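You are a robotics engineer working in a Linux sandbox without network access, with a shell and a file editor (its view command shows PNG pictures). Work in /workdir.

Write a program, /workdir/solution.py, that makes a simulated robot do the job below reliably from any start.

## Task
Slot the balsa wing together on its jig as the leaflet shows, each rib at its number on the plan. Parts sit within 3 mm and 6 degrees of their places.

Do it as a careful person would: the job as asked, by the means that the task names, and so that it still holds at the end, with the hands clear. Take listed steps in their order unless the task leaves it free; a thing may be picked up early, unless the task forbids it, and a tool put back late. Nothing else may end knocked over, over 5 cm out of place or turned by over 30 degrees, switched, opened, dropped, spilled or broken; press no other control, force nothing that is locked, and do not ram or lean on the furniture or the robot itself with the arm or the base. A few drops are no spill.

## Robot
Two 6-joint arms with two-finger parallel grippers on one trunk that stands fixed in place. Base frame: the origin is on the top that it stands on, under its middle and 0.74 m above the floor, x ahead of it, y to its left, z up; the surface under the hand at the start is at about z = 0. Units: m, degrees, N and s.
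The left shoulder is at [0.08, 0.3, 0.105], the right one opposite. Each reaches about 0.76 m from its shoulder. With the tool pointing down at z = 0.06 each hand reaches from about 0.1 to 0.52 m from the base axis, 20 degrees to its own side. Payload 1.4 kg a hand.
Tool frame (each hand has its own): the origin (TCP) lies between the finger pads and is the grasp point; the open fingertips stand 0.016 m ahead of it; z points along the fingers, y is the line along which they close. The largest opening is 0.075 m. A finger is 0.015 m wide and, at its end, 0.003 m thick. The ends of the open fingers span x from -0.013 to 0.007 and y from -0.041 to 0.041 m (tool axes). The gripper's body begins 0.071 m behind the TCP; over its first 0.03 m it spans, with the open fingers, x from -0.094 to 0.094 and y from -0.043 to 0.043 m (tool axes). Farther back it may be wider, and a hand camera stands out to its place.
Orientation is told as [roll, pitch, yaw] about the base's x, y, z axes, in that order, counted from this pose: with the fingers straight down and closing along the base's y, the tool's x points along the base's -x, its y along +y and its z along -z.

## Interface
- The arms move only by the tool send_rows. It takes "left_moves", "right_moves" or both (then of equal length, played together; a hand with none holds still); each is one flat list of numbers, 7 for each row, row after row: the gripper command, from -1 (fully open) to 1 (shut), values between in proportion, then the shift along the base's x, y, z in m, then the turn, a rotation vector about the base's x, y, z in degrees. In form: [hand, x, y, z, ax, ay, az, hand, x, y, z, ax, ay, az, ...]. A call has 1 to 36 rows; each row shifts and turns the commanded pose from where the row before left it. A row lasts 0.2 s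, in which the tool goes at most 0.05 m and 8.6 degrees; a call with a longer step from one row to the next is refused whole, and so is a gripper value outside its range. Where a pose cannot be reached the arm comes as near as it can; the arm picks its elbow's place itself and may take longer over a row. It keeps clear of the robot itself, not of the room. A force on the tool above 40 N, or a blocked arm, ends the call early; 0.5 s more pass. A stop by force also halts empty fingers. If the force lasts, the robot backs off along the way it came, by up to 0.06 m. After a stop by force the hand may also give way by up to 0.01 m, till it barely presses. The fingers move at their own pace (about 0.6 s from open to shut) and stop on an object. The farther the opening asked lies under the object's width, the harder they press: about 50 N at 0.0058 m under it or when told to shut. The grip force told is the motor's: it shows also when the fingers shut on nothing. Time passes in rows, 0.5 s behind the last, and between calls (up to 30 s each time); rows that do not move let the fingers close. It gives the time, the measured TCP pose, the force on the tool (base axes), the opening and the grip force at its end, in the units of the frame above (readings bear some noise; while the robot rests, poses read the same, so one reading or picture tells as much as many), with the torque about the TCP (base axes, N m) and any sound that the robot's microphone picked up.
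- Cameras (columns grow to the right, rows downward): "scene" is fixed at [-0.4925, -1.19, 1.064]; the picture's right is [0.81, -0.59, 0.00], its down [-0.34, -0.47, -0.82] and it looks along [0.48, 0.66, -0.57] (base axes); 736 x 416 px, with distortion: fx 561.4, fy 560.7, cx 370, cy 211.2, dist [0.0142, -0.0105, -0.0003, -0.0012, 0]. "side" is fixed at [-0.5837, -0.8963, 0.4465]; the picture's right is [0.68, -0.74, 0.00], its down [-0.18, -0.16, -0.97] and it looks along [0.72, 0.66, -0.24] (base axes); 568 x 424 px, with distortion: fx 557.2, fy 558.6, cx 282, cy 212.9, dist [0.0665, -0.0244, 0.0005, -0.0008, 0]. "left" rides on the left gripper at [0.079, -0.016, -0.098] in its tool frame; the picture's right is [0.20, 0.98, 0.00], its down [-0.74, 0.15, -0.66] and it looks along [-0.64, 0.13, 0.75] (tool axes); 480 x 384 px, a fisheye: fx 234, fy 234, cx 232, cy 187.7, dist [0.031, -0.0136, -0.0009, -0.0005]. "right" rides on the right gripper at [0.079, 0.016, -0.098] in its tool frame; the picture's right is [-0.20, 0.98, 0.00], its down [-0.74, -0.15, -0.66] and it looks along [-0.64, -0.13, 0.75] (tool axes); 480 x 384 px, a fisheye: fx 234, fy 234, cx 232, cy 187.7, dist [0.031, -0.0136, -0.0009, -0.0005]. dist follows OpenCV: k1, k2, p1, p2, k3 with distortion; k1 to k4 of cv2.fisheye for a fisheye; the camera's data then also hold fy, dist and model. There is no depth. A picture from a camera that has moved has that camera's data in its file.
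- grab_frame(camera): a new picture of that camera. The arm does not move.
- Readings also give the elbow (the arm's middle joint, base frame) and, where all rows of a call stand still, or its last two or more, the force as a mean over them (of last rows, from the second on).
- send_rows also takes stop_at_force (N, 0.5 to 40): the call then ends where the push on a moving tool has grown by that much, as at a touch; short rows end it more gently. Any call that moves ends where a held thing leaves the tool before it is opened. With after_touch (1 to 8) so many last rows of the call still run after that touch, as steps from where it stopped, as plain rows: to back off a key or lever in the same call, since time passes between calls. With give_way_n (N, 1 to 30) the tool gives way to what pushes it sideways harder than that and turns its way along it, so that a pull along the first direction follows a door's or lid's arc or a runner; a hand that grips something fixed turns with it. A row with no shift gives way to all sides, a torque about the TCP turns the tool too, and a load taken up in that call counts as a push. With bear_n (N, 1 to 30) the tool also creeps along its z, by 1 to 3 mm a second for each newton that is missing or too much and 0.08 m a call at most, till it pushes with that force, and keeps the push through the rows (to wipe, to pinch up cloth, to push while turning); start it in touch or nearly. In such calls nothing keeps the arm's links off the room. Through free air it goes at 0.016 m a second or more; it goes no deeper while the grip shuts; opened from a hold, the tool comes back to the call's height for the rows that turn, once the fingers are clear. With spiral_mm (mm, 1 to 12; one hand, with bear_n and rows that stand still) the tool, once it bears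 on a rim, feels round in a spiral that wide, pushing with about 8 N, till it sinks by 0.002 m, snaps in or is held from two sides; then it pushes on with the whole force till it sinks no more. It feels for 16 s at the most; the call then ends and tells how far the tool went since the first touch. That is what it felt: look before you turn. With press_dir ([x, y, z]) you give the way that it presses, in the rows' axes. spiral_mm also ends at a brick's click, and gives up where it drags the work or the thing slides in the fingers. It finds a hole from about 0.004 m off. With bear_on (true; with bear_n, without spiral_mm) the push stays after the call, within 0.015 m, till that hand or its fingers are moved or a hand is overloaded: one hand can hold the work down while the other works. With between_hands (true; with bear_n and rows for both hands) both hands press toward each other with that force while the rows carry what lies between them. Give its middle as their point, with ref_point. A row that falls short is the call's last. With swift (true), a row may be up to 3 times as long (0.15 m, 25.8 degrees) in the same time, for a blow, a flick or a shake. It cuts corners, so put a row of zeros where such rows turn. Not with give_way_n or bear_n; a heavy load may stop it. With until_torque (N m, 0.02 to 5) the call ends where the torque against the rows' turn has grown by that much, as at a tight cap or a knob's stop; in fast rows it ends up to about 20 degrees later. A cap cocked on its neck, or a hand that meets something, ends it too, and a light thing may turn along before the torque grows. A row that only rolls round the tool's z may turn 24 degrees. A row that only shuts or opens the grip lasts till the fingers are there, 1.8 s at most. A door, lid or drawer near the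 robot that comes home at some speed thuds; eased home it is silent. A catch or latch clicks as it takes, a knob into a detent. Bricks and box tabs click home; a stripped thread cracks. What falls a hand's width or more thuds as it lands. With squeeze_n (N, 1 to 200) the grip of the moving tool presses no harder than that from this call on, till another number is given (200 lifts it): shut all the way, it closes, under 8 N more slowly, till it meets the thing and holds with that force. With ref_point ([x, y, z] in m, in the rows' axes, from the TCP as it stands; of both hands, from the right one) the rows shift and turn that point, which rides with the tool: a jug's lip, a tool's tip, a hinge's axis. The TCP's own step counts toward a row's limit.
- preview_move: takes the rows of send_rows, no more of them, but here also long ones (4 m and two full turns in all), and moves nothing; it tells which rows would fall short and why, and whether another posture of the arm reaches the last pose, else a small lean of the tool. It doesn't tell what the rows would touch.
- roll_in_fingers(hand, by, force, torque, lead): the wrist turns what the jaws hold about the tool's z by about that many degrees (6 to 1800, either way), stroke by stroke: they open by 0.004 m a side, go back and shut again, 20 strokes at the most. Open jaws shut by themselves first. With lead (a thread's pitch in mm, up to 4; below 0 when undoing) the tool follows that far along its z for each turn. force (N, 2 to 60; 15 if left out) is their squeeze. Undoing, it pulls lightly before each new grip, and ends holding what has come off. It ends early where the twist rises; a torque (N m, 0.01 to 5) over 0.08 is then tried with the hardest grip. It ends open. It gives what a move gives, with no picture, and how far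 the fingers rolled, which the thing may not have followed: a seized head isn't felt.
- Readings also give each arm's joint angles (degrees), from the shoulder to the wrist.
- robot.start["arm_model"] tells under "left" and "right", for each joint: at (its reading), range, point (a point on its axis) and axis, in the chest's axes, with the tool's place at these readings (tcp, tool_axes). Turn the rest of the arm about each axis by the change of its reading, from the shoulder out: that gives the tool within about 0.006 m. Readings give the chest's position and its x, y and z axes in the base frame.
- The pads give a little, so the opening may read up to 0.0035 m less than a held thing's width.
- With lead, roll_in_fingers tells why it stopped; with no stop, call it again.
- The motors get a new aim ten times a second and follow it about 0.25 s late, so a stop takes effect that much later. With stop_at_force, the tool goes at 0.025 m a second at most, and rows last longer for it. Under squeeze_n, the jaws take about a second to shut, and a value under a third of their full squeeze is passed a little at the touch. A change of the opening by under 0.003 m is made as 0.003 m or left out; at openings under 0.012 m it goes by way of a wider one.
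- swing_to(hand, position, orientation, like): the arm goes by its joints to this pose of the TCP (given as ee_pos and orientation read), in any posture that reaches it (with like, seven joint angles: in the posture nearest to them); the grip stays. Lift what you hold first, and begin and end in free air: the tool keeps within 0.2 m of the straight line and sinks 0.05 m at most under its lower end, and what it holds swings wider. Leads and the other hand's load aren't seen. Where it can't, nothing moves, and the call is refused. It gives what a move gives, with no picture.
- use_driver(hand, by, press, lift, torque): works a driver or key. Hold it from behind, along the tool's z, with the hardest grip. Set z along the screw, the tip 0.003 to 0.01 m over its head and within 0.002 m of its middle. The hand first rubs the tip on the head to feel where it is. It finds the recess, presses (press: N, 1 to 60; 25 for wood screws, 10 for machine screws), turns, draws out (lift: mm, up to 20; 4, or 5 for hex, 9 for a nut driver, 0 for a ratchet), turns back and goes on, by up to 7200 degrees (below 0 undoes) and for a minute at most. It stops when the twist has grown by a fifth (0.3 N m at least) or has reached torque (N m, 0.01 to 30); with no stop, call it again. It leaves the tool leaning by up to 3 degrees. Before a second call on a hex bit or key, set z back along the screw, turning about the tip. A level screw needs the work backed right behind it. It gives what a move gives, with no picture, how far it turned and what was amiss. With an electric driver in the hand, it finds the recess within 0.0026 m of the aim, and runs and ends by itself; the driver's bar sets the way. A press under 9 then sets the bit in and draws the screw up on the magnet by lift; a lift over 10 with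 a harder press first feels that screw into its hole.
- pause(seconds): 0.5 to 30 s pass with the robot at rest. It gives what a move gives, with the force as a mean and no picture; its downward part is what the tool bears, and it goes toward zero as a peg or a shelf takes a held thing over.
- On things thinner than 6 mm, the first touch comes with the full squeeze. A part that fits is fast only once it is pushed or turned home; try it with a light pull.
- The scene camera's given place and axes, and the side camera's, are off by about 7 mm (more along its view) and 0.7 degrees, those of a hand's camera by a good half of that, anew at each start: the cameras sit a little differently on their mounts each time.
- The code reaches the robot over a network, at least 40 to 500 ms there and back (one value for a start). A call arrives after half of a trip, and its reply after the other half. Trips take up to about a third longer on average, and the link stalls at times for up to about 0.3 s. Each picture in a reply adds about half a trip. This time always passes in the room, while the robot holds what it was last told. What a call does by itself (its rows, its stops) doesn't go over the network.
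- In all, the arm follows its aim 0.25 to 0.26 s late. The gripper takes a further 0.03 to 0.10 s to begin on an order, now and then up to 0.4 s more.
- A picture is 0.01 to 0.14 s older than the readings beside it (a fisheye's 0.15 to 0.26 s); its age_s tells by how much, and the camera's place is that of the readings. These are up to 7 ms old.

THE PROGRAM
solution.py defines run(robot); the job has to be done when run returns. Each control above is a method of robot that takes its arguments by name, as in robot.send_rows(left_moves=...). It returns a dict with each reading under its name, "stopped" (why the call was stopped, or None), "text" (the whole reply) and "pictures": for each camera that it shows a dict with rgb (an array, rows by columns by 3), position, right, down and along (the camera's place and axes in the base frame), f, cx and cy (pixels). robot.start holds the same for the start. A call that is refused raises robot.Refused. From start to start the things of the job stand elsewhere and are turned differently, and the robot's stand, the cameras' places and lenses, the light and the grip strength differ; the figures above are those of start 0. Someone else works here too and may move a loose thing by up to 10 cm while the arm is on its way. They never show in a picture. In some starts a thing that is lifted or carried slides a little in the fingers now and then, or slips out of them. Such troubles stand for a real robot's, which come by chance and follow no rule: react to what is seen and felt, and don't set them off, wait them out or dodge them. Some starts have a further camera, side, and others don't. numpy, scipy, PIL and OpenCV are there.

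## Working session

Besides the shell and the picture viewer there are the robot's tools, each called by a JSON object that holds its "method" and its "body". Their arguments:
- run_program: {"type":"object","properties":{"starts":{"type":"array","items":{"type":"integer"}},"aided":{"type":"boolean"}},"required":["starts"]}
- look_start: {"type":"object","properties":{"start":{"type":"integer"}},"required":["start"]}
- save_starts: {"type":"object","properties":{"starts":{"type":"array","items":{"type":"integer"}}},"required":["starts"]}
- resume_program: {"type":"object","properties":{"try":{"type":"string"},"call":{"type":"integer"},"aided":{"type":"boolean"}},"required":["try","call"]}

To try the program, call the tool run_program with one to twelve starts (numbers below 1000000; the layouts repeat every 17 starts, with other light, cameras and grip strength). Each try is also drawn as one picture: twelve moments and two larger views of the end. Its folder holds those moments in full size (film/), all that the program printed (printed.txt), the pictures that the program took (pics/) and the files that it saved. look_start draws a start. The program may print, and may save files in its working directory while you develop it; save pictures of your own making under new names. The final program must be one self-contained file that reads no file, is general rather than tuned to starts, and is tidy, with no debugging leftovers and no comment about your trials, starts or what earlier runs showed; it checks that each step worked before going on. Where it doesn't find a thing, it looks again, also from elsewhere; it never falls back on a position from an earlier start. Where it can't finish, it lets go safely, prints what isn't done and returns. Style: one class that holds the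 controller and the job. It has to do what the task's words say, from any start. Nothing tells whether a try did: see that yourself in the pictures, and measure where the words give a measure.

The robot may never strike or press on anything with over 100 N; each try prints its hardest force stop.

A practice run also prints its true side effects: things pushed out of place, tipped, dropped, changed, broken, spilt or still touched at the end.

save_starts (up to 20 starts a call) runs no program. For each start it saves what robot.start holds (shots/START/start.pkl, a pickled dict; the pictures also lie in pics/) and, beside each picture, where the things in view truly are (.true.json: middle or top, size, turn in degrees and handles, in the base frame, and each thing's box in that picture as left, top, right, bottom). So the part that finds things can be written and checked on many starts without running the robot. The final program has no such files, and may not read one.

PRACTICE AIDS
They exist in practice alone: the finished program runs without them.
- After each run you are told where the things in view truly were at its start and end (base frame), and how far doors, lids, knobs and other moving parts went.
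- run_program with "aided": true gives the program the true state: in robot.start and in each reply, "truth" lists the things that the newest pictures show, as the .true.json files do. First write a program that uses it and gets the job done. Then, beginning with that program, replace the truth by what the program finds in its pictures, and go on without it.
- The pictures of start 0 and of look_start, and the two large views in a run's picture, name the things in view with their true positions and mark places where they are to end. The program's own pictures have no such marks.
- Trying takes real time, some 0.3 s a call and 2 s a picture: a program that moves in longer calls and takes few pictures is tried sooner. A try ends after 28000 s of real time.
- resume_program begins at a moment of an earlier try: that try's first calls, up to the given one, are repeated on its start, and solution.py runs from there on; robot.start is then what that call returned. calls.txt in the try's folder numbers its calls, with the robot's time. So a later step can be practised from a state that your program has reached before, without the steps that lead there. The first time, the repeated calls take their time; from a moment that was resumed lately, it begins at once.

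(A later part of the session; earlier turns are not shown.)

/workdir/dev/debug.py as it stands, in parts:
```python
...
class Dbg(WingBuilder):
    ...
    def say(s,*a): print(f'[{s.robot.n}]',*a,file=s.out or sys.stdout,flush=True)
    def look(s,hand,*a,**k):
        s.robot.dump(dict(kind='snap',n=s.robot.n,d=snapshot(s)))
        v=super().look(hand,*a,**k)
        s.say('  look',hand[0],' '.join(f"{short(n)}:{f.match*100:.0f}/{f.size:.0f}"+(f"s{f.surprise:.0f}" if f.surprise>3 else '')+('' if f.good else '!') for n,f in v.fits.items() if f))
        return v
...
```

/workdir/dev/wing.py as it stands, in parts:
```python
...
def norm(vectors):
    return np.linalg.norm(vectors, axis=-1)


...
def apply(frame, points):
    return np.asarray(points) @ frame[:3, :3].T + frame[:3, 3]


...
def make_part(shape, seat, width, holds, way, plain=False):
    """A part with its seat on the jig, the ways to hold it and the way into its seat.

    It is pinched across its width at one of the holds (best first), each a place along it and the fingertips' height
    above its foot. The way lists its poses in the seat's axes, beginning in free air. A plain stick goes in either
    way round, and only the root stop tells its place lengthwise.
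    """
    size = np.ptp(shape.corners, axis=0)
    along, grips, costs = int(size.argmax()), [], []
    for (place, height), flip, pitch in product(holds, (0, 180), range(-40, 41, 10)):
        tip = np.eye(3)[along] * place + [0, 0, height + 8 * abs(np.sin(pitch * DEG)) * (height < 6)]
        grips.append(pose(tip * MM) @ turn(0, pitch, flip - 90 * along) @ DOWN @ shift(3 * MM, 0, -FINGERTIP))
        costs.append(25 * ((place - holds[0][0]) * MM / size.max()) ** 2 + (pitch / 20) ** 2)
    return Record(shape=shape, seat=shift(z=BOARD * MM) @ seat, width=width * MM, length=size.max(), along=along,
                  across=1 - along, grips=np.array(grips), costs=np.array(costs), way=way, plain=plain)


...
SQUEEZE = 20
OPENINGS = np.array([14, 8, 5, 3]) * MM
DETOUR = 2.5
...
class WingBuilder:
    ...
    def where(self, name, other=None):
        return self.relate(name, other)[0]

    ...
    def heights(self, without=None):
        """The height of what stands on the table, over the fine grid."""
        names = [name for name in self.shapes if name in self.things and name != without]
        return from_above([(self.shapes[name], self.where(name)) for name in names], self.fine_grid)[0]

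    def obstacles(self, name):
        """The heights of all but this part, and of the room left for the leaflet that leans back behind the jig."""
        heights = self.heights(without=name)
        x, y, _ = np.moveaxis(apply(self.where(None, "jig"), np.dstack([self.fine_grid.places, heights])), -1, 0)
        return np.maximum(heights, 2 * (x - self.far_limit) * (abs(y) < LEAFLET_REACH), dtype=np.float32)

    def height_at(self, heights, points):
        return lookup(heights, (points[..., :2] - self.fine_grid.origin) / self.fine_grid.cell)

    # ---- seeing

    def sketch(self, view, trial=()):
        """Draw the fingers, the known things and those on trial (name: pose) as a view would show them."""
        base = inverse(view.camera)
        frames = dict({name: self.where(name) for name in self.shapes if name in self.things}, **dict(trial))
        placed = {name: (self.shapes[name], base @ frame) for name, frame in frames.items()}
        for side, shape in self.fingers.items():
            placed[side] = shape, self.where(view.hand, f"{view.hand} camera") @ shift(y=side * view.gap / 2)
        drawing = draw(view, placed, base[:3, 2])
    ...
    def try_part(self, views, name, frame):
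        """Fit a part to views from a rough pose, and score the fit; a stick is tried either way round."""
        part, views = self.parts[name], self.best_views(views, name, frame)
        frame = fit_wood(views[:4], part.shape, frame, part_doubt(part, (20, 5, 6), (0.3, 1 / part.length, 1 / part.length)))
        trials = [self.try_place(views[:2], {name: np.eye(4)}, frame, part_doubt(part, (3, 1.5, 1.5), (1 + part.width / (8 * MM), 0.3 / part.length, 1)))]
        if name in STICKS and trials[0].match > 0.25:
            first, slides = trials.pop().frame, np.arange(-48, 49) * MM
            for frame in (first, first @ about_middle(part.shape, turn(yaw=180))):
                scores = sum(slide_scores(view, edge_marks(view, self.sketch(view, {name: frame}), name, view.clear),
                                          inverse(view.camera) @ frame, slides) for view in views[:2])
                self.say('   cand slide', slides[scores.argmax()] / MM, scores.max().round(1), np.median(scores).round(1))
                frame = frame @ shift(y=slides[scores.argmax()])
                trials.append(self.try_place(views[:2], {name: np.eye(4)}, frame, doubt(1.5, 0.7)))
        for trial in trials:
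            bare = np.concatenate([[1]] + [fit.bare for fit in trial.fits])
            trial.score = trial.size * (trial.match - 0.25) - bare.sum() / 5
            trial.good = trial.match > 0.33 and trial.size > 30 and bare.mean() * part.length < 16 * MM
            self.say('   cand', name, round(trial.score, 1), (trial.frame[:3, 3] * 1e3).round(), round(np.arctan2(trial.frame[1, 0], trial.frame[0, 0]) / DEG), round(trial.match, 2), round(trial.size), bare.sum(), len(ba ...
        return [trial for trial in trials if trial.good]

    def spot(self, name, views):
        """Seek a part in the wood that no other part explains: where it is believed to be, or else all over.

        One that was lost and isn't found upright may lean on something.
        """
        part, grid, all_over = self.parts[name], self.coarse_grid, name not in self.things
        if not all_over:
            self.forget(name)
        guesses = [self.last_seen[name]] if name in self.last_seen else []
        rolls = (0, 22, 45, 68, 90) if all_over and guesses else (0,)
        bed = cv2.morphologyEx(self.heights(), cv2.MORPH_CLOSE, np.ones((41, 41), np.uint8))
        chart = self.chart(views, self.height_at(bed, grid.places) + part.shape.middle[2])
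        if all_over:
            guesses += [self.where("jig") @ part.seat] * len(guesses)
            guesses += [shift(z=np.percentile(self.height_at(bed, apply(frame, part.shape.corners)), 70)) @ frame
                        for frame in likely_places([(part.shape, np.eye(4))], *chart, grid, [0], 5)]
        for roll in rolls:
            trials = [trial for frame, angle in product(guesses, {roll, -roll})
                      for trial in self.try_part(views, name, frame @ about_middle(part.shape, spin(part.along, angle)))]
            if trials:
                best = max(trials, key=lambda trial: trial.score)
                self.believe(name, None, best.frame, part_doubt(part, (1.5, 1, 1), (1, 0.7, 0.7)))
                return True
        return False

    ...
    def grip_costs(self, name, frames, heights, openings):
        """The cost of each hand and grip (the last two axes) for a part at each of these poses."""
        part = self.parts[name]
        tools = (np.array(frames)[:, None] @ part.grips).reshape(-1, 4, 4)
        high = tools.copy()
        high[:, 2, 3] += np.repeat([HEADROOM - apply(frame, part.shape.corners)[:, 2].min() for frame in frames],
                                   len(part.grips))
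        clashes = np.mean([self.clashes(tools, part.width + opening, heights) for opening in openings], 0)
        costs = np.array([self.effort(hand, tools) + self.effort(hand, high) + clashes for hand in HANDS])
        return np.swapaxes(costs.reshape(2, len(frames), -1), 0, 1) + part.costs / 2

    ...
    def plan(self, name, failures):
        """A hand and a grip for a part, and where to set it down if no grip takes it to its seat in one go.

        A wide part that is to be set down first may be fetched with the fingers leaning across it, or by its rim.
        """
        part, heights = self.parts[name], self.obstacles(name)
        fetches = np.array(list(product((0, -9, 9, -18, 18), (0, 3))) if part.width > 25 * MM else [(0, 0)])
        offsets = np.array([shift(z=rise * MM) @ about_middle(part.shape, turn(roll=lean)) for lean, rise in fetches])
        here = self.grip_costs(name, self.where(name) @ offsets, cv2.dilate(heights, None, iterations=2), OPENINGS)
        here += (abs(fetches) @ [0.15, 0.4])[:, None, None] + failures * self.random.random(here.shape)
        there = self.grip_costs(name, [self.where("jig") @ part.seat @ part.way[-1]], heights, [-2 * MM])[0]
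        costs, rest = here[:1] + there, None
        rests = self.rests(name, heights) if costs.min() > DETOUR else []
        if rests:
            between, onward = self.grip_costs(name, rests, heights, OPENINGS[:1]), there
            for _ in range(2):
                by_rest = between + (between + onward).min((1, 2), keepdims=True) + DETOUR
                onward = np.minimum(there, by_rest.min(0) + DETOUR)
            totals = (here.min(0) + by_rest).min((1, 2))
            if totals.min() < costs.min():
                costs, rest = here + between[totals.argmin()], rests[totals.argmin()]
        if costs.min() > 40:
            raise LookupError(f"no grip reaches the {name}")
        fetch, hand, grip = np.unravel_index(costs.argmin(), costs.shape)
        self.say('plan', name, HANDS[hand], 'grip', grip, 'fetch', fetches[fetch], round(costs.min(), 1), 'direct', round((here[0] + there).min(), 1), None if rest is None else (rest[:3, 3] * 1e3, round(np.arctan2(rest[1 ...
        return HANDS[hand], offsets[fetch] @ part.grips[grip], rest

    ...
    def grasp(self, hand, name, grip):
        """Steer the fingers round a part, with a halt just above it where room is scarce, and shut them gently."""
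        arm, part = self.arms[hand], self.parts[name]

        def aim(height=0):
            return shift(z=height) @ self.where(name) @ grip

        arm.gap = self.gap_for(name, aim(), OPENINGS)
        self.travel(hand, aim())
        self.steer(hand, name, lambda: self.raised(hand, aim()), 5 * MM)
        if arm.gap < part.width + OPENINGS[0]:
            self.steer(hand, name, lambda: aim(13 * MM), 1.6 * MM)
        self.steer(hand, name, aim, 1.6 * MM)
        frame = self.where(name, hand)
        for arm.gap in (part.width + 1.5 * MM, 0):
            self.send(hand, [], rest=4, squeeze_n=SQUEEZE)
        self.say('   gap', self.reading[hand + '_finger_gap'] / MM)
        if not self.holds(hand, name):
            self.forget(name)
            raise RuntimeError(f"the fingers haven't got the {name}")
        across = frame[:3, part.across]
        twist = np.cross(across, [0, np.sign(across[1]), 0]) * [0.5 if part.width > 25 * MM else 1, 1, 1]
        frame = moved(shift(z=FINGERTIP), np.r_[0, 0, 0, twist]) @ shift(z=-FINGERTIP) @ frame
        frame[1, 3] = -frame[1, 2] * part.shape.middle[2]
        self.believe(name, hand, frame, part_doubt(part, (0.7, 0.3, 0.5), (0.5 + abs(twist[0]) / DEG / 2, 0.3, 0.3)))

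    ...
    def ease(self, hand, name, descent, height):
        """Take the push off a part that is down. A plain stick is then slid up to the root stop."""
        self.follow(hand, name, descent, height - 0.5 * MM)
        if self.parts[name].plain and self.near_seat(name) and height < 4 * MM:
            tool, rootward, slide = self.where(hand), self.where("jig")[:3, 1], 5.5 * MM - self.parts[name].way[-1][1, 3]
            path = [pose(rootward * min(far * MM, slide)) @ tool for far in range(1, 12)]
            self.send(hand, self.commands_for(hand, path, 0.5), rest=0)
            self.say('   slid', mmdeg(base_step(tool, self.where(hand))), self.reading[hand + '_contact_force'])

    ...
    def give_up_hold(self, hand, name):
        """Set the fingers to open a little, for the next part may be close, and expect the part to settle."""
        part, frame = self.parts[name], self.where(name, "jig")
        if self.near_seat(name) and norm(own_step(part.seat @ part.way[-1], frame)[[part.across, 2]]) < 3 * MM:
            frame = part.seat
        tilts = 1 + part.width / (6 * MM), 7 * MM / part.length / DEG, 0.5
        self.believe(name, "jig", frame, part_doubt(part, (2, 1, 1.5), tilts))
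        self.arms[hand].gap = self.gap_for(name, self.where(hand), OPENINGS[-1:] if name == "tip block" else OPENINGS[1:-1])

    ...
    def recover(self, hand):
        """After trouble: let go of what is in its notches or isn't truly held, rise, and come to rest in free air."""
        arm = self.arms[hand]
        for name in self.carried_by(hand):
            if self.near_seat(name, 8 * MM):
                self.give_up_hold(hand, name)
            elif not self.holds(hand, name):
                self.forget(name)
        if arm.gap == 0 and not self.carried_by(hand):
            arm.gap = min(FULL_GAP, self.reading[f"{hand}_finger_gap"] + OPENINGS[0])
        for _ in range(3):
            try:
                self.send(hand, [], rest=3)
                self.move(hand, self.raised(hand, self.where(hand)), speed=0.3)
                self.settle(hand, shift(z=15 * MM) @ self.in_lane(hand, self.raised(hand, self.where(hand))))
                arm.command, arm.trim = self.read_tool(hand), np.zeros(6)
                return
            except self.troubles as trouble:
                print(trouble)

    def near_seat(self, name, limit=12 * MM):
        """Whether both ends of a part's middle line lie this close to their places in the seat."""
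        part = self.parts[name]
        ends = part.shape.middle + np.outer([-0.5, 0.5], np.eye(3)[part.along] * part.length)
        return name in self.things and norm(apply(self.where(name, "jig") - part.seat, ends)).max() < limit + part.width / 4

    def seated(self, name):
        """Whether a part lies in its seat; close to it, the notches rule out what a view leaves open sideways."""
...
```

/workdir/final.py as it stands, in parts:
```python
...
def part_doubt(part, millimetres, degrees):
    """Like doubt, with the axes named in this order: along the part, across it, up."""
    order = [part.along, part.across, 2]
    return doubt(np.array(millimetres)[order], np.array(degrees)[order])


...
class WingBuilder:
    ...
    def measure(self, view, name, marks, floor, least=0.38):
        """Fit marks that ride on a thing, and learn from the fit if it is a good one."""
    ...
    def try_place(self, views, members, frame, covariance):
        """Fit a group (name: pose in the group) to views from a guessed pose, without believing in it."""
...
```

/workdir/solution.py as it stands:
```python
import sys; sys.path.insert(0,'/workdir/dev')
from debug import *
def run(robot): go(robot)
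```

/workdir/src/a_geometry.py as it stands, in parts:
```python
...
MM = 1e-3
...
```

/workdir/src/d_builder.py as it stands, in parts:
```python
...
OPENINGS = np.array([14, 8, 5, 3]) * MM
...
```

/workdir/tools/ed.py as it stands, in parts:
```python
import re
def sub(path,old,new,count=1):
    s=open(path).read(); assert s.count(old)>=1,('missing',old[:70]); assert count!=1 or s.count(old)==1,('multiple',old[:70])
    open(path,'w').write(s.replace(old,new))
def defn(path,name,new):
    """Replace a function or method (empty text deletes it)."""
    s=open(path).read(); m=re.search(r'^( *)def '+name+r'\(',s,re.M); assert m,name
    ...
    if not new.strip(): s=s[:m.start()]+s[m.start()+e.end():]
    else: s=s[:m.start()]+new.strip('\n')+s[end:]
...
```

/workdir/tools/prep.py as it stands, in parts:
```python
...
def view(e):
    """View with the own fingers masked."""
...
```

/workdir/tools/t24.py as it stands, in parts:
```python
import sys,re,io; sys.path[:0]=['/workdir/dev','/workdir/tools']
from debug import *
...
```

```bash
cd /workdir && cp -r src src_016 && cat > /tmp/e.py <<'E'
import sys; sys.path.insert(0,'/workdir/tools')
from ed import *
defn(D,'gap_for','''
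    def tightness(self, name, tools, heights, openings):
        """The cost of each opening (the first axis) round a part: what the fingers meet as they shut, and how narrow it is.

        A wide part is tipped over by a finger that comes down on its edge, so it needs a wide opening the most.
        """
        part = self.parts[name]
        clashes = np.maximum.accumulate([self.clashes(tools, part.width + opening, heights) for opening in openings])
        return (clashes.T + (openings[-1] - openings) / MM * (1 if part.wide else 0.2)).T

    def gap_for(self, name, tool, openings):
        costs = self.tightness(name, tool, cv2.dilate(self.obstacles(name), None, iterations=2), openings)
        return self.parts[name].width + openings[costs.argmin()]
''')
sub(D,'OPENINGS = np.array([14, 8, 5, 3]) * MM','OPENINGS = np.array([3, 5, 8, 14]) * MM')
sub(D,'clashes = np.mean([self.clashes(tools, part.width + opening, heights) for opening in openings], 0)','clashes = self.tightness(name, tools, heights, openings).min(0)')
sub(D,'heights, [-2 * MM])[0]','heights, np.array([-2 * MM]))[0]')
sub(D,'rests, heights, OPENINGS[:1])','rests, heights, OPENINGS[-1:])')
sub(D,'arm.gap < part.width + OPENINGS[0]','arm.gap < part.width + OPENINGS[-1]')
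sub(D,'_finger_gap"] + OPENINGS[0])','_finger_gap"] + OPENINGS[-1])')
sub(D,'''        self.arms[hand].gap = self.gap_for(name, self.where(hand), OPENINGS[-1:] if name == "tip block" else OPENINGS[1:-1])''',
'''        openings = OPENINGS[:1] if name == "tip block" and self.near_seat(name) else OPENINGS[1:-1]
        self.arms[hand].gap = self.gap_for(name, self.where(hand), openings)''')
sub(D,'if part.width > 25 * MM else [(0, 0)]','if part.wide else [(0, 0)]')
sub(D,'0.5 if part.width > 25 * MM else 1','0.5 if part.wide else 1')
sub(B,'''across=1 - along, grips=np.array(grips), costs=np.array(costs), way=way, plain=plain)''',
'''across=1 - along, wide=width > 25, grips=np.array(grips), costs=np.array(costs), way=way, plain=plain,
                  spine=shape.middle + np.outer(np.linspace(-0.5, 0.5, 21), np.eye(3)[along] * size))''')
defn(D,'near_seat','''
    def near_seat(self, name, limit=12 * MM):
        """Whether all of a part's middle line lies this close to its place in the seat."""
        part = self.parts[name]
        misses = norm(apply(self.where(name, "jig") - part.seat, part.spine)) if name in self.things else np.inf
        return np.max(misses) < limit + part.width / 4
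''')
sub(D,'''        bed = cv2.morphologyEx(self.heights(), cv2.MORPH_CLOSE''','''        heights = self.heights()
        bed = cv2.morphologyEx(heights, cv2.MORPH_CLOSE''')
sub(D,'''            if trials:
                best = max(trials, key=lambda trial: trial.score)''','''            trials = [trial for trial in trials if not self.buried(apply(trial.frame, part.spine), heights)]
            if trials:
                best = max(trials, key=lambda trial: trial.score)''')
sub(D,'''    # ---- seeing
''','''    def buried(self, points, heights):
        """Whether most of these points lie well within other things."""
        return np.median(self.height_at(cv2.dilate(heights, None, iterations=2), points) - points[:, 2]) > 3 * MM

    # ---- seeing
''')
E
python /tmp/e.py && ./mk && python tools/t24.py "16:41:729:749:top spar" "16:50:596:615:tip block"; python tools/t18.py 14 16 55 | tail -5
```

```text
16:41:729:749:top spar
   True
   [-6.78  1.52 -0.71]
   [ -0.33  21.78 -89.14]
   0.0
   61
   28
   [749]    cand top spar 71.2 [267.  92.  18.] 0 0.57 253 44 3293
   [749]    cand top spar 70.8 [267.  98.  18.] -180 0.56 253 44 3286
   [749]    cand top spar 50.0 [333. 423.  13.] 91 0.44 259 1 2212
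   [749]    cand top spar 50.0 [327. 423.  13.] -89 0.44 259 1 2212
16:50:596:615:tip block
   True
   [ 9.76 25.    0.45]
   [-90.34   0.26 -85.72]
   52.0
   90
   1
   [615]    cand tip block 71.4 [438.  -7.  16.] -86 0.67 171 1 4710
[0] plan main spar left grip 4 fetch [0 0] 0.0 direct 0.0 None
[332] plan tip block right grip 12 fetch [0 3] 4.1 direct 28.8 (array([ 281.4 , -176.38,   13.57]), -55)
[352] plan tip block right grip 4 fetch [0 0] 0.0 direct 0.0 None
far 0.194
masp 20 124 138; resp 20 140 215; tred 20 132 194; ri1 42 337 122; ri2 42 344 95; ri3 42 340 91; ri4 21 165 86; ri5 21 171 92; ri6 41 315 88; ri7 21 174 72; ri8 21 171 149; ri9 21 171 70; tibl 40 284 173; do 22 178 197; tosp 21 152 193; 
```

```bash
cd /workdir && cat mkfinal && ./mkfinal && wc -l final.py && awk 'length>127{print FILENAME": "FNR": "length}' final.py; python -m pyflakes final.py 2>&1 | head; sed -n 1,30p final.py; grep -n "fits\b" final.py
```

```text
#!/bin/sh
# builds the self-contained program
cd /workdir && ./mk && python - <<'P'
import re
s=open('dev/wing.py').read()
s=''.join(l for l in s.splitlines(True) if 'self.say(' not in l and not l.strip().startswith('before = self.things'))
s=re.sub(r'def mmdeg.*\n\n\n','',s)
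open('final.py','w').write(s); compile(s,'final.py','exec')
print(len(s.splitlines()),'lines; longest',max(map(len,s.splitlines())))
P
1670 lines; longest 154
1670 final.py
final.py: 1209: 154
python3.13: No module named pyflakes
"""Slots the balsa wing together on its jig.

The hand cameras' pictures are compared with drawings of the jig, the racks and
the parts. One Kalman filter turns these fits into the places of all things and
the errors of the arms. Each part is picked, steered over its place by sight,
lowered, let go and checked before the next one is begun.

Lengths are in metres, except in the shapes' outlines and where marked with MM.
"""
from functools import reduce
from itertools import product
from types import SimpleNamespace as Record

import cv2
import numpy as np
from scipy.optimize import linear_sum_assignment
from scipy.spatial import ConvexHull
from scipy.spatial.transform import Rotation

MM = 1e-3
DEG = np.pi / 180
HANDS = ("left", "right")
DOWN = np.diag([-1.0, 1.0, -1.0, 1.0])


# ---------------------------------------------------------------- geometry

def norm(vectors):
    return np.linalg.norm(vectors, axis=-1)

4:the parts. One Kalman filter turns these fits into the places of all things and
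616:    """The best of many fits begun all over the belief, as a step in units of its spread."""
941:        view.fits = {}
945:            view.fits[view.hand] = self.measure(view, view.hand, marks, doubt(0.4, 0.5))
948:                view.fits[name] = self.measure(view, name, edge_marks(view, drawing, name, view.clear), doubt(0.1, 0.04))
962:            fits, left = [], covariance * share
972:                    fits.append(fit)
973:        size = sum(fit.size for fit in fits)
974:        return Record(frame=frame, fits=fits, size=size, match=sum(fit.size * fit.match for fit in fits) / (size + 1e-9))
1165:        fit, arm.clear = trial.fits[0], view.clear
1218:            bare = np.concatenate([[1]] + [fit.bare for fit in trial.fits])
```

```bash
cd /workdir && cat > /tmp/e.py <<'E'
import sys; sys.path.insert(0,'/workdir/tools')
from ed import *
sub(D,'        view.fits = {}\n','')
sub(D,'view.fits[view.hand] = self.measure','self.measure')
sub(D,'view.fits[name] = self.measure','self.measure')
sub(D,'''        trials = [self.try_place(views[:2], {name: np.eye(4)}, frame, part_doubt(part, (3, 1.5, 1.5), (1 + part.width / (8 * MM), 0.3 / part.length, 1)))]
''','''        covariance = part_doubt(part, (3, 1.5, 1.5), (1 + part.width / (8 * MM), 0.3 / part.length, 1))
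        trials = [self.try_place(views[:2], {name: np.eye(4)}, frame, covariance)]
''')
sub('/workdir/dev/debug.py','''    def look(s,hand,*a,**k):''','''    def measure(s,v,name,*a,**k):
        f=super().measure(v,name,*a,**k); v.__dict__.setdefault('fits',{})[name]=f; return f
    def snap(s,hand):
        v=super().snap(hand); v.fits={}; return v
    def look(s,hand,*a,**k):''')
E
python /tmp/e.py && ./mkfinal && cp final.py solution.py && python tools/t18.py 14 1 73 | tail -1
```

```text
1670 lines; longest 126
masp 20 111 106; resp 20 140 213; tred 20 147 198; ri1 21 155 139; ri2 21 173 95; ri3 21 173 191; ri4 21 173 86; ri5 21 173 84; ri6 21 173 215; ri7 21 173 73; ri8 21 173 149; ri9 21 155 132; tibl 20 139 223; do 22 154 203; tosp 21 143 197; 
```

{"method": "run_program", "body": {"starts": [100,101,102,103,104,105,106,107,108,109,112,118]}}

```text
start 100: the program ran to its end; ended at 1255 s after 659 calls; force stops 0; side effects: none; picture: runs/017_start100/film.png
truly, at the start (base frame, m): number one rib middle [0.388, -0.229, 0.018], turned 180.0 degrees; number two rib middle [0.289, -0.226, 0.018], turned -180.0 degrees; number three rib middle [0.454, -0.224, 0.018], turned 180.0 degrees; number four rib middle [0.223, -0.222, 0.018], turned -180.0 degrees; number five rib middle [0.355, -0.22, 0.018], turned -180.0 degrees; number six rib middle [0.487, -0.217, 0.018], turned -180.0 degrees; number seven rib middle [0.256, -0.215, 0.018], turned -180.0 degrees; number eight rib middle [0.421, -0.213, 0.018], turned -180.0 degrees; number nine rib middle [0.322, -0.211, 0.018], turned -180.0 degrees; main spar middle [0.381, 0.322, 0.019], turned 0.0 degrees; rear spar middle [0.381, 0.354, 0.018], turned 0.0 degrees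; trailing edge strip middle [0.38, 0.472, 0.016], turned 6.0 degrees; leading edge dowel middle [0.383, 0.386, 0.016], turned 0.0 degrees; top spar middle [0.383, 0.42, 0.016], turned 0.0 degrees; wing tip block middle [0.456, -0.052, 0.008], turned 2.0 degrees; black gear middle [0.343, -0.41, 0.019], turned -90.0 degrees
truly, at the end (base frame, m): number one rib middle [0.305, 0.25, 0.024], turned -90.0 degrees; number two rib middle [0.302, 0.21, 0.024], turned -90.0 degrees; number three rib middle [0.3, 0.17, 0.024], turned -90.0 degrees; number four rib middle [0.298, 0.13, 0.024], turned -90.0 degrees; number five rib middle [0.296, 0.09, 0.024], turned -90.0 degrees; number six rib middle [0.294, 0.05, 0.024], turned -90.0 degrees; number seven rib middle [0.291, 0.01, 0.024], turned -90.0 degrees; number eight rib middle [0.289, -0.03, 0.024], turned -90.0 degrees; number nine rib middle [0.287, -0.07, 0.024], turned -90.0 degrees; main spar middle [0.271, 0.087, 0.019], turned -90.0 degrees; rear spar middle [0.317, 0.087, 0.018], turned -90.0 degrees; trailing edge strip middle [0.365, 0.093, 0.016], turned -90.0 degrees; leading edge dowel middle [0.241, 0.093, 0.019], turned -90.0 degrees; top spar middle [0.272, 0.094, 0.033], turned -90.0 degrees; wing tip block middle [0.296, -0.089, 0.02], turned -89.0 degrees; ball bearing middle [0.233, -0.41, 0.017], turned -90.0 degrees
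The wing is slotted together.

start 101: the program ran to its end; ended at 1878 s after 808 calls; force stops 0; side effects: none; picture: runs/017_start101/film.png
truly, at the start (base frame, m): number one rib middle [0.388, -0.229, 0.018], turned 180.0 degrees; number two rib middle [0.289, -0.226, 0.018], turned -180.0 degrees; number three rib middle [0.454, -0.224, 0.018], turned 180.0 degrees; number four rib middle [0.223, -0.222, 0.018], turned -180.0 degrees; number five rib middle [0.355, -0.22, 0.018], turned -180.0 degrees; number six rib middle [0.487, -0.217, 0.018], turned -180.0 degrees; number seven rib middle [0.256, -0.215, 0.018], turned -180.0 degrees; number eight rib middle [0.421, -0.213, 0.018], turned -180.0 degrees; number nine rib middle [0.322, -0.211, 0.018], turned -180.0 degrees; main spar middle [0.244, 0.065, 0.019], turned -131.0 degrees; rear spar middle [0.384, 0.341, 0.018], turned 1.0 degrees; trailing edge strip middle [0.38, 0.472, 0.016], turned 6.0 degrees; leading edge dowel middle [0.383, 0.386, 0.016], turned 0.0 degrees; top spar middle [0.383, 0.42, 0.016], turned 0.0 degrees; wing tip block middle [0.428, -0.057, 0.008], turned 179.0 degrees; black gear middle [0.343, -0.41, 0.019], turned -90.0 degrees
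truly, at the end (base frame, m): number one rib middle [0.305, 0.25, 0.024], turned -90.0 degrees; number two rib middle [0.303, 0.21, 0.024], turned -90.0 degrees; number three rib middle [0.3, 0.17, 0.024], turned -90.0 degrees; number four rib middle [0.298, 0.13, 0.024], turned -90.0 degrees; number five rib middle [0.296, 0.09, 0.024], turned -90.0 degrees; number six rib middle [0.293, 0.05, 0.024], turned -90.0 degrees; number seven rib middle [0.291, 0.01, 0.024], turned -90.0 degrees; number eight rib middle [0.289, -0.03, 0.024], turned -90.0 degrees; number nine rib middle [0.287, -0.07, 0.024], turned -90.0 degrees; main spar middle [0.271, 0.087, 0.019], turned -90.0 degrees; rear spar middle [0.317, 0.087, 0.018], turned -90.0 degrees; trailing edge strip middle [0.364, 0.093, 0.016], turned -90.0 degrees; leading edge dowel middle [0.24, 0.093, 0.019], turned -90.0 degrees; top spar middle [0.271, 0.094, 0.033], turned -90.0 degrees; wing tip block middle [0.296, -0.089, 0.02], turned -89.0 degrees; ball bearing middle [0.233, -0.41, 0.017], turned -90.0 degrees
the right hand has come down on something
the right hand has come down on something
The wing is slotted together.

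start 102: the program ran to its end; ended at 1398 s after 666 calls; force stops 0; side effects: none; picture: runs/017_start102/film.png
truly, at the start (base frame, m): number one rib middle [0.388, -0.329, 0.018], turned 180.0 degrees; number two rib middle [0.289, -0.326, 0.018], turned -180.0 degrees; number three rib middle [0.454, -0.324, 0.018], turned 180.0 degrees; number four rib middle [0.223, -0.322, 0.018], turned -180.0 degrees; number five rib middle [0.355, -0.32, 0.018], turned -180.0 degrees; number six rib middle [0.487, -0.317, 0.018], turned -180.0 degrees; number seven rib middle [0.256, -0.315, 0.018], turned -180.0 degrees; number eight rib middle [0.421, -0.313, 0.018], turned -180.0 degrees; number nine rib middle [0.322, -0.311, 0.018], turned -180.0 degrees; main spar middle [0.261, 0.022, 0.019], turned 129.0 degrees; rear spar middle [0.381, 0.254, 0.018], turned 0.0 degrees; trailing edge strip middle [0.38, 0.372, 0.016], turned 6.0 degrees; leading edge dowel middle [0.383, 0.286, 0.016], turned 0.0 degrees; top spar middle [0.383, 0.32, 0.016], turned 0.0 degrees; wing tip block middle [0.452, -0.018, 0.008], turned 9.0 degrees; black gear middle [0.343, -0.51, 0.019], turned -90.0 degrees
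truly, at the end (base frame, m): number one rib middle [0.304, 0.15, 0.024], turned -90.0 degrees; number two rib middle [0.302, 0.11, 0.024], turned -90.0 degrees; number three rib middle [0.3, 0.07, 0.024], turned -90.0 degrees; number four rib middle [0.298, 0.03, 0.024], turned -90.0 degrees; number five rib middle [0.295, -0.01, 0.024], turned -90.0 degrees; number six rib middle [0.293, -0.05, 0.024], turned -90.0 degrees; number seven rib middle [0.291, -0.09, 0.024], turned -90.0 degrees; number eight rib middle [0.289, -0.13, 0.024], turned -90.0 degrees; number nine rib middle [0.287, -0.17, 0.024], turned -90.0 degrees; main spar middle [0.271, -0.013, 0.019], turned -90.0 degrees; rear spar middle [0.317, -0.013, 0.018], turned -90.0 degrees; trailing edge strip middle [0.365, -0.007, 0.016], turned -90.0 degrees; leading edge dowel middle [0.24, -0.006, 0.019], turned -90.0 degrees; top spar middle [0.271, -0.006, 0.033], turned -90.0 degrees; wing tip block middle [0.296, -0.189, 0.02], turned -89.0 degrees; ball bearing middle [0.233, -0.51, 0.017], turned -90.0 degrees
The wing is slotted together.

start 103: the program ran to its end; ended at 1907 s after 853 calls; force stops 0; side effects: none; picture: runs/017_start103/film.png
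truly, at the start (base frame, m): number one rib middle [0.388, -0.329, 0.018], turned 180.0 degrees; number two rib middle [0.289, -0.326, 0.018], turned -180.0 degrees; number three rib middle [0.454, -0.324, 0.018], turned 180.0 degrees; number four rib middle [0.223, -0.322, 0.018], turned -180.0 degrees; number five rib middle [0.355, -0.32, 0.018], turned -180.0 degrees; number six rib middle [0.487, -0.317, 0.018], turned -180.0 degrees; number seven rib middle [0.256, -0.315, 0.018], turned -180.0 degrees; number eight rib middle [0.421, -0.313, 0.018], turned -180.0 degrees; number nine rib middle [0.322, -0.311, 0.018], turned -180.0 degrees; main spar middle [0.357, 0.058, 0.019], turned -82.0 degrees; rear spar middle [0.381, 0.254, 0.018], turned 0.0 degrees; trailing edge strip middle [0.38, 0.372, 0.016], turned 6.0 degrees; leading edge dowel middle [0.383, 0.286, 0.016], turned 0.0 degrees; top spar middle [0.383, 0.32, 0.016], turned 0.0 degrees; wing tip block middle [0.476, -0.012, 0.008], turned -5.0 degrees; black gear middle [0.343, -0.51, 0.019], turned -90.0 degrees
truly, at the end (base frame, m): number one rib middle [0.305, 0.15, 0.024], turned -90.0 degrees; number two rib middle [0.303, 0.11, 0.024], turned -90.0 degrees; number three rib middle [0.3, 0.07, 0.024], turned -90.0 degrees; number four rib middle [0.298, 0.03, 0.024], turned -90.0 degrees; number five rib middle [0.296, -0.01, 0.024], turned -90.0 degrees; number six rib middle [0.294, -0.05, 0.024], turned -90.0 degrees; number seven rib middle [0.292, -0.09, 0.024], turned -90.0 degrees; number eight rib middle [0.289, -0.13, 0.024], turned -90.0 degrees; number nine rib middle [0.287, -0.17, 0.024], turned -90.0 degrees; main spar middle [0.271, -0.013, 0.019], turned -90.0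 degrees; rear spar middle [0.317, -0.013, 0.018], turned -90.0 degrees; trailing edge strip middle [0.365, -0.007, 0.016], turned -90.0 degrees; leading edge dowel middle [0.24, -0.007, 0.019], turned -90.0 degrees; top spar middle [0.272, -0.006, 0.033], turned -90.0 degrees; wing tip block middle [0.295, -0.188, 0.02], turned -91.0 degrees; brass gear middle [0.288, -0.51, 0.019], turned -90.0 degrees
the tip block isn't where it was
the tip block isn't where it was
the right hand doesn't get to where the tip block needs it
the fingers haven't got the tip block
The wing is slotted together.

start 104: the program ran to its end; ended at 1600 s after 758 calls; force stops 0; side effects: none; picture: runs/017_start104/film.png
truly, at the start (base frame, m): number one rib middle [0.388, -0.229, 0.018], turned 180.0 degrees; number two rib middle [0.289, -0.226, 0.018], turned -180.0 degrees; number three rib middle [0.454, -0.224, 0.018], turned 180.0 degrees; number four rib middle [0.223, -0.222, 0.018], turned -180.0 degrees; number five rib middle [0.355, -0.22, 0.018], turned -180.0 degrees; number six rib middle [0.487, -0.217, 0.018], turned -180.0 degrees; number seven rib middle [0.256, -0.215, 0.018], turned -180.0 degrees; number eight rib middle [0.421, -0.213, 0.018], turned -180.0 degrees; number nine rib middle [0.322, -0.211, 0.018], turned -180.0 degrees; main spar middle [0.24, 0.111, 0.019], turned -156.0 degrees; rear spar middle [0.381, 0.354, 0.018], turned 0.0 degrees; trailing edge strip middle [0.38, 0.472, 0.016], turned 6.0 degrees; leading edge dowel middle [0.383, 0.386, 0.016], turned 0.0 degrees; top spar middle [0.383, 0.42, 0.016], turned 0.0 degrees; wing tip block middle [0.6, -0.244, 0.008], turned 171.0 degrees; black gear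 middle [0.343, -0.41, 0.019], turned -90.0 degrees
truly, at the end (base frame, m): number one rib middle [0.305, 0.25, 0.024], turned -90.0 degrees; number two rib middle [0.302, 0.21, 0.024], turned -90.0 degrees; number three rib middle [0.3, 0.17, 0.024], turned -90.0 degrees; number four rib middle [0.298, 0.13, 0.024], turned -90.0 degrees; number five rib middle [0.296, 0.09, 0.024], turned -90.0 degrees; number six rib middle [0.294, 0.05, 0.024], turned -90.0 degrees; number seven rib middle [0.291, 0.01, 0.024], turned -90.0 degrees; number eight rib middle [0.289, -0.03, 0.024], turned -90.0 degrees; number nine rib middle [0.287, -0.07, 0.024], turned -90.0 degrees; main spar middle [0.271, 0.087, 0.019], turned -90.0 degrees; rear spar middle [0.317, 0.087, 0.018], turned -90.0 degrees; trailing edge strip middle [0.365, 0.093, 0.016], turned -90.0 degrees; leading edge dowel middle [0.24, 0.093, 0.019], turned -90.0 degrees; top spar middle [0.271, 0.094, 0.033], turned -90.0 degrees; wing tip block middle [0.295, -0.089, 0.02], turned -89.0 degrees; output gear middle [0.288, -0.46, 0.026], turned -90.0 degrees
the right arm doesn't reach where the tip block needs it
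The wing is slotted together.

start 105: the program ran to its end; ended at 1356 s after 634 calls; force stops 0; side effects: none; picture: runs/017_start105/film.png
truly, at the start (base frame, m): number one rib middle [0.388, -0.329, 0.018], turned 180.0 degrees; number two rib middle [0.289, -0.326, 0.018], turned -180.0 degrees; number three rib middle [0.454, -0.324, 0.018], turned 180.0 degrees; number four rib middle [0.223, -0.322, 0.018], turned -180.0 degrees; number five rib middle [0.355, -0.32, 0.018], turned -180.0 degrees; number six rib middle [0.487, -0.317, 0.018], turned -180.0 degrees; number seven rib middle [0.256, -0.315, 0.018], turned -180.0 degrees; number eight rib middle [0.421, -0.313, 0.018], turned -180.0 degrees; number nine rib middle [0.322, -0.311, 0.018], turned -180.0 degrees; main spar middle [0.381, 0.222, 0.019], turned 0.0 degrees; rear spar middle [0.381, 0.254, 0.018], turned 0.0 degrees; trailing edge strip middle [0.38, 0.372, 0.016], turned 6.0 degrees; leading edge dowel middle [0.383, 0.286, 0.016], turned 0.0 degrees; top spar middle [0.383, 0.32, 0.016], turned 0.0 degrees; wing tip block middle [0.452, -0.12, 0.008], turned 4.0 degrees; black gear middle [0.343, -0.51, 0.019], turned -90.0 degrees
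truly, at the end (base frame, m): number one rib middle [0.305, 0.15, 0.024], turned -90.0 degrees; number two rib middle [0.302, 0.11, 0.024], turned -90.0 degrees; number three rib middle [0.3, 0.07, 0.024], turned -90.0 degrees; number four rib middle [0.298, 0.03, 0.024], turned -90.0 degrees; number five rib middle [0.295, -0.01, 0.024], turned -90.0 degrees; number six rib middle [0.293, -0.05, 0.024], turned -90.0 degrees; number seven rib middle [0.291, -0.09, 0.024], turned -90.0 degrees; number eight rib middle [0.289, -0.13, 0.024], turned -90.0 degrees; number nine rib middle [0.286, -0.17, 0.024], turned -90.0 degrees; main spar middle [0.271, -0.013, 0.019], turned -90.0 degrees; rear spar middle [0.317, -0.013, 0.018], turned -90.0 degrees; trailing edge strip middle [0.365, -0.007, 0.016], turned -90.0 degrees; leading edge dowel middle [0.24, -0.007, 0.019], turned -90.0 degrees; top spar middle [0.271, -0.006, 0.033], turned -90.0 degrees; wing tip block middle [0.296, -0.189, 0.02], turned -89.0 degrees; ball bearing middle [0.233, -0.51, 0.017], turned -90.0 degrees
the left arm stopped: stopped in row 7 (left hand): the held thing left the tool; the commanded pose is now the measured one
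The wing is slotted together.

start 106: the program ran to its end; ended at 1399 s after 684 calls; force stops 0; side effects: none; picture: runs/017_start106/film.png
truly, at the start (base frame, m): number one rib middle [0.388, -0.229, 0.018], turned 180.0 degrees; number two rib middle [0.289, -0.226, 0.018], turned -180.0 degrees; number three rib middle [0.454, -0.224, 0.018], turned 180.0 degrees; number four rib middle [0.223, -0.222, 0.018], turned -180.0 degrees; number five rib middle [0.355, -0.22, 0.018], turned -180.0 degrees; number six rib middle [0.487, -0.217, 0.018], turned -180.0 degrees; number seven rib middle [0.256, -0.215, 0.018], turned -180.0 degrees; number eight rib middle [0.421, -0.213, 0.018], turned -180.0 degrees; number nine rib middle [0.322, -0.211, 0.018], turned -180.0 degrees; main spar middle [0.278, 0.097, 0.019], turned 154.0 degrees; rear spar middle [0.381, 0.354, 0.018], turned 0.0 degrees; trailing edge strip middle [0.38, 0.472, 0.016], turned 6.0 degrees; leading edge dowel middle [0.383, 0.386, 0.016], turned 0.0 degrees; top spar middle [0.383, 0.42, 0.016], turned 0.0 degrees; wing tip block middle [0.469, -0.053, 0.008], turned -3.0 degrees; black gear middle [0.343, -0.41, 0.019], turned -90.0 degrees
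truly, at the end (base frame, m): number one rib middle [0.305, 0.25, 0.024], turned -90.0 degrees; number two rib middle [0.302, 0.21, 0.024], turned -90.0 degrees; number three rib middle [0.3, 0.17, 0.024], turned -90.0 degrees; number four rib middle [0.298, 0.13, 0.024], turned -90.0 degrees; number five rib middle [0.296, 0.09, 0.024], turned -90.0 degrees; number six rib middle [0.294, 0.05, 0.024], turned -90.0 degrees; number seven rib middle [0.292, 0.01, 0.024], turned -90.0 degrees; number eight rib middle [0.289, -0.03, 0.024], turned -90.0 degrees; number nine rib middle [0.287, -0.07, 0.024], turned -90.0 degrees; main spar middle [0.271, 0.087, 0.019], turned -90.0 degrees; rear spar middle [0.317, 0.087, 0.018], turned -90.0 degrees; trailing edge strip middle [0.365, 0.093, 0.016], turned -90.0 degrees; leading edge dowel middle [0.24, 0.093, 0.019], turned -90.0 degrees; top spar middle [0.272, 0.093, 0.033], turned -90.0 degrees; wing tip block middle [0.295, -0.089, 0.02], turned -90.0 degrees; ball bearing middle [0.233, -0.41, 0.017], turned -90.0 degrees
The wing is slotted together.

start 107: the program ran to its end; ended at 1204 s after 436 calls; force stops 0; side effects: none; picture: runs/017_start107/film.png
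truly, at the start (base frame, m): number one rib middle [0.388, -0.329, 0.018], turned 180.0 degrees; number two rib middle [0.289, -0.326, 0.018], turned -180.0 degrees; number three rib middle [0.454, -0.324, 0.018], turned 180.0 degrees; number four rib middle [0.223, -0.322, 0.018], turned -180.0 degrees; number five rib middle [0.355, -0.32, 0.018], turned -180.0 degrees; number six rib middle [0.487, -0.317, 0.018], turned -180.0 degrees; number seven rib middle [0.256, -0.315, 0.018], turned -180.0 degrees; number eight rib middle [0.421, -0.313, 0.018], turned -180.0 degrees; number nine rib middle [0.322, -0.311, 0.018], turned -180.0 degrees; main spar middle [0.201, 0.088, 0.018], turned -35.0 degrees; rear spar middle [0.383, 0.239, 0.018], turned 1.0 degrees; trailing edge strip middle [0.38, 0.372, 0.016], turned 6.0 degrees; leading edge dowel middle [0.383, 0.286, 0.016], turned 0.0 degrees; top spar middle [0.383, 0.32, 0.016], turned 0.0 degrees; wing tip block middle [0.456, -0.147, 0.008], turned -14.0 degrees; black gear middle [0.343, -0.51, 0.019], turned -90.0 degrees
truly, at the end (base frame, m): number one rib middle [0.304, 0.15, 0.024], turned -90.0 degrees; number two rib middle [0.289, -0.326, 0.018], turned -180.0 degrees; number three rib middle [0.454, -0.324, 0.018], turned 180.0 degrees; number four rib middle [0.223, -0.322, 0.018], turned -180.0 degrees; number five rib middle [0.355, -0.32, 0.018], turned -180.0 degrees; number six rib middle [0.487, -0.317, 0.018], turned -180.0 degrees; number seven rib middle [0.256, -0.315, 0.018], turned -180.0 degrees; number eight rib middle [0.421, -0.313, 0.018], turned -180.0 degrees; number nine rib middle [0.322, -0.311, 0.018], turned -180.0 degrees; main spar middle [0.271, -0.013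, 0.019], turned -90.0 degrees; rear spar middle [0.317, -0.013, 0.018], turned -90.0 degrees; trailing edge strip middle [0.364, -0.007, 0.016], turned -90.0 degrees; leading edge dowel middle [0.383, 0.286, 0.016], turned 0.0 degrees; top spar middle [0.383, 0.32, 0.016], turned 0.0 degrees; wing tip block middle [0.456, -0.147, 0.008], turned -14.0 degrees; ball bearing middle [0.233, -0.51, 0.017], turned -90.0 degrees
the rib 1 isn't where it was
Not done, for the rib 1 isn't to be seen. Left to fit: rib 1, rib 2, rib 3, rib 4, rib 5, rib 6, rib 7, rib 8, rib 9, tip block, dowel, top spar.

start 108: the program ran to its end; ended at 1536 s after 701 calls; force stops 0; side effects: none; picture: runs/017_start108/film.png
truly, at the start (base frame, m): number one rib middle [0.388, -0.229, 0.018], turned 180.0 degrees; number two rib middle [0.289, -0.226, 0.018], turned -180.0 degrees; number three rib middle [0.454, -0.224, 0.018], turned 180.0 degrees; number four rib middle [0.223, -0.222, 0.018], turned -180.0 degrees; number five rib middle [0.355, -0.22, 0.018], turned -180.0 degrees; number six rib middle [0.487, -0.217, 0.018], turned -180.0 degrees; number seven rib middle [0.256, -0.215, 0.018], turned -180.0 degrees; number eight rib middle [0.421, -0.213, 0.018], turned -180.0 degrees; number nine rib middle [0.322, -0.211, 0.018], turned -180.0 degrees; main spar middle [0.321, 0.02, 0.019], turned 125.0 degrees; rear spar middle [0.381, 0.354, 0.018], turned 0.0 degrees; trailing edge strip middle [0.38, 0.472, 0.016], turned 6.0 degrees; leading edge dowel middle [0.383, 0.386, 0.016], turned 0.0 degrees; top spar middle [0.383, 0.42, 0.016], turned 0.0 degrees; wing tip block middle [0.477, 0.021, 0.008], turned 4.0 degrees; black gear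 middle [0.343, -0.41, 0.019], turned -90.0 degrees
truly, at the end (base frame, m): number one rib middle [0.304, 0.25, 0.024], turned -90.0 degrees; number two rib middle [0.302, 0.21, 0.024], turned -90.0 degrees; number three rib middle [0.3, 0.17, 0.024], turned -90.0 degrees; number four rib middle [0.298, 0.13, 0.024], turned -90.0 degrees; number five rib middle [0.295, 0.09, 0.024], turned -90.0 degrees; number six rib middle [0.293, 0.05, 0.024], turned -90.0 degrees; number seven rib middle [0.291, 0.01, 0.024], turned -90.0 degrees; number eight rib middle [0.289, -0.03, 0.024], turned -90.0 degrees; number nine rib middle [0.286, -0.07, 0.024], turned -90.0 degrees; main spar middle [0.271, 0.087, 0.019], turned -90.0 degrees; rear spar middle [0.317, 0.087, 0.018], turned -90.0 degrees; trailing edge strip middle [0.365, 0.093, 0.016], turned -90.0 degrees; leading edge dowel middle [0.24, 0.093, 0.019], turned -90.0 degrees; top spar middle [0.271, 0.094, 0.033], turned -90.0 degrees; wing tip block middle [0.296, -0.089, 0.02], turned -89.0 degrees; ball bearing middle [0.233, -0.41, 0.017], turned -90.0 degrees
The wing is slotted together.

start 109: the program ran to its end; ended at 1569 s after 740 calls; force stops 0; side effects: none; picture: runs/017_start109/film.png
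truly, at the start (base frame, m): number one rib middle [0.388, -0.229, 0.018], turned 180.0 degrees; number two rib middle [0.289, -0.226, 0.018], turned -180.0 degrees; number three rib middle [0.454, -0.224, 0.018], turned 180.0 degrees; number four rib middle [0.223, -0.222, 0.018], turned -180.0 degrees; number five rib middle [0.355, -0.22, 0.018], turned -180.0 degrees; number six rib middle [0.487, -0.217, 0.018], turned -180.0 degrees; number seven rib middle [0.256, -0.215, 0.018], turned -180.0 degrees; number eight rib middle [0.421, -0.213, 0.018], turned -180.0 degrees; number nine rib middle [0.322, -0.211, 0.018], turned -180.0 degrees; main spar middle [0.296, 0.096, 0.019], turned 118.0 degrees; rear spar middle [0.381, 0.354, 0.018], turned 0.0 degrees; trailing edge strip middle [0.38, 0.472, 0.016], turned 6.0 degrees; leading edge dowel middle [0.383, 0.386, 0.016], turned 0.0 degrees; top spar middle [0.383, 0.42, 0.016], turned 0.0 degrees; wing tip block middle [0.465, 0.028, 0.008], turned 3.0 degrees; black gear middle [0.343, -0.41, 0.019], turned -90.0 degrees
truly, at the end (base frame, m): number one rib middle [0.305, 0.25, 0.024], turned -90.0 degrees; number two rib middle [0.302, 0.21, 0.024], turned -90.0 degrees; number three rib middle [0.3, 0.17, 0.024], turned -90.0 degrees; number four rib middle [0.298, 0.13, 0.024], turned -90.0 degrees; number five rib middle [0.296, 0.09, 0.024], turned -90.0 degrees; number six rib middle [0.293, 0.05, 0.024], turned -90.0 degrees; number seven rib middle [0.291, 0.01, 0.024], turned -90.0 degrees; number eight rib middle [0.289, -0.03, 0.024], turned -90.0 degrees; number nine rib middle [0.287, -0.07, 0.024], turned -90.0 degrees; main spar middle [0.271, 0.087, 0.019], turned -90.0 degrees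; rear spar middle [0.317, 0.087, 0.018], turned -90.0 degrees; trailing edge strip middle [0.364, 0.093, 0.016], turned -90.0 degrees; leading edge dowel middle [0.24, 0.094, 0.019], turned -90.0 degrees; top spar middle [0.271, 0.094, 0.033], turned -90.0 degrees; wing tip block middle [0.296, -0.089, 0.02], turned -91.0 degrees; ball bearing middle [0.233, -0.41, 0.017], turned -90.0 degrees
The wing is slotted together.

start 112: the program ran to its end; ended at 1164 s after 531 calls; force stops 0; side effects: none; picture: runs/017_start112/film.png
truly, at the start (base frame, m): number one rib middle [0.388, -0.329, 0.018], turned 180.0 degrees; number two rib middle [0.289, -0.326, 0.018], turned -180.0 degrees; number three rib middle [0.454, -0.324, 0.018], turned 180.0 degrees; number four rib middle [0.223, -0.322, 0.018], turned -180.0 degrees; number five rib middle [0.355, -0.32, 0.018], turned -180.0 degrees; number six rib middle [0.487, -0.317, 0.018], turned -180.0 degrees; number seven rib middle [0.256, -0.315, 0.018], turned -180.0 degrees; number eight rib middle [0.421, -0.313, 0.018], turned -180.0 degrees; number nine rib middle [0.322, -0.311, 0.018], turned -180.0 degrees; main spar middle [0.287, -0.032, 0.019], turned -78.0 degrees; rear spar middle [0.381, 0.254, 0.018], turned 0.0 degrees; trailing edge strip middle [0.38, 0.372, 0.016], turned 6.0 degrees; leading edge dowel middle [0.383, 0.286, 0.016], turned 0.0 degrees; top spar middle [0.383, 0.32, 0.016], turned 0.0 degrees; wing tip block middle [0.598, -0.3, 0.008], turned -89.0 degrees; black gear middle [0.343, -0.51, 0.019], turned -90.0 degrees
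truly, at the end (base frame, m): number one rib middle [0.388, -0.329, 0.018], turned 180.0 degrees; number two rib middle [0.289, -0.326, 0.018], turned -180.0 degrees; number three rib middle [0.454, -0.324, 0.018], turned 180.0 degrees; number four rib middle [0.223, -0.322, 0.018], turned -180.0 degrees; number five rib middle [0.355, -0.32, 0.018], turned -180.0 degrees; number six rib middle [0.487, -0.317, 0.018], turned -180.0 degrees; number seven rib middle [0.256, -0.315, 0.018], turned -180.0 degrees; number eight rib middle [0.421, -0.313, 0.018], turned -180.0 degrees; number nine rib middle [0.322, -0.311, 0.018], turned -180.0 degrees; main spar middle [0.271, -0.013, 0.023], turned 90.0 degrees; rear spar middle [0.381, 0.254, 0.018], turned 0.0 degrees; trailing edge strip middle [0.38, 0.372, 0.016], turned 6.0 degrees; leading edge dowel middle [0.383, 0.286, 0.016], turned 0.0 degrees; top spar middle [0.383, 0.32, 0.016], turned 0.0 degrees; wing tip block middle [0.598, -0.3, 0.008], turned -89.0 degrees; ball bearing middle [0.233, -0.51, 0.017], turned -90.0 degrees
Not done, for the main spar doesn't go into its seat. Left to fit: main spar, rear spar, trailing edge, rib 1, rib 2, rib 3, rib 4, rib 5, rib 6, rib 7, rib 8, rib 9, tip block, dowel, top spar.

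start 118: the program ran to its end; ended at 1892 s after 876 calls; force stops 0; side effects: none; picture: runs/017_start118/film.png
truly, at the start (base frame, m): number one rib middle [0.388, -0.229, 0.018], turned 180.0 degrees; number two rib middle [0.289, -0.226, 0.018], turned -180.0 degrees; number three rib middle [0.454, -0.224, 0.018], turned 180.0 degrees; number four rib middle [0.223, -0.222, 0.018], turned -180.0 degrees; number five rib middle [0.355, -0.22, 0.018], turned -180.0 degrees; number six rib middle [0.487, -0.217, 0.018], turned -180.0 degrees; number seven rib middle [0.256, -0.215, 0.018], turned -180.0 degrees; number eight rib middle [0.421, -0.213, 0.018], turned -180.0 degrees; number nine rib middle [0.322, -0.211, 0.018], turned -180.0 degrees; main spar middle [0.244, 0.065, 0.019], turned -131.0 degrees; rear spar middle [0.384, 0.341, 0.018], turned 1.0 degrees; trailing edge strip middle [0.38, 0.472, 0.016], turned 6.0 degrees; leading edge dowel middle [0.383, 0.386, 0.016], turned 0.0 degrees; top spar middle [0.383, 0.42, 0.016], turned 0.0 degrees; wing tip block middle [0.428, -0.057, 0.008], turned 179.0 degrees; black gear middle [0.343, -0.41, 0.019], turned -90.0 degrees
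truly, at the end (base frame, m): number one rib middle [0.304, 0.25, 0.024], turned -90.0 degrees; number two rib middle [0.302, 0.21, 0.024], turned -90.0 degrees; number three rib middle [0.3, 0.17, 0.024], turned -90.0 degrees; number four rib middle [0.298, 0.13, 0.024], turned -90.0 degrees; number five rib middle [0.296, 0.09, 0.024], turned -90.0 degrees; number six rib middle [0.294, 0.05, 0.024], turned -90.0 degrees; number seven rib middle [0.291, 0.01, 0.024], turned -90.0 degrees; number eight rib middle [0.289, -0.03, 0.024], turned -90.0 degrees; number nine rib middle [0.287, -0.07, 0.024], turned -90.0 degrees; main spar middle [0.271, 0.087, 0.019], turned -90.0 degrees; rear spar middle [0.317, 0.087, 0.018], turned -90.0 degrees; trailing edge strip middle [0.365, 0.093, 0.016], turned -90.0 degrees; leading edge dowel middle [0.24, 0.093, 0.019], turned -90.0 degrees; top spar middle [0.271, 0.094, 0.033], turned -90.0 degrees; wing tip block middle [0.296, -0.089, 0.02], turned -89.0 degrees; ball bearing middle [0.233, -0.41, 0.017], turned -90.0 degrees
the right hand has come down on something
the tip block isn't where it was
the right hand has come down on something
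the right hand has come down on something
the right hand has come down on something
the right hand has come down on something
the right hand has come down on something
The wing is slotted together.
```

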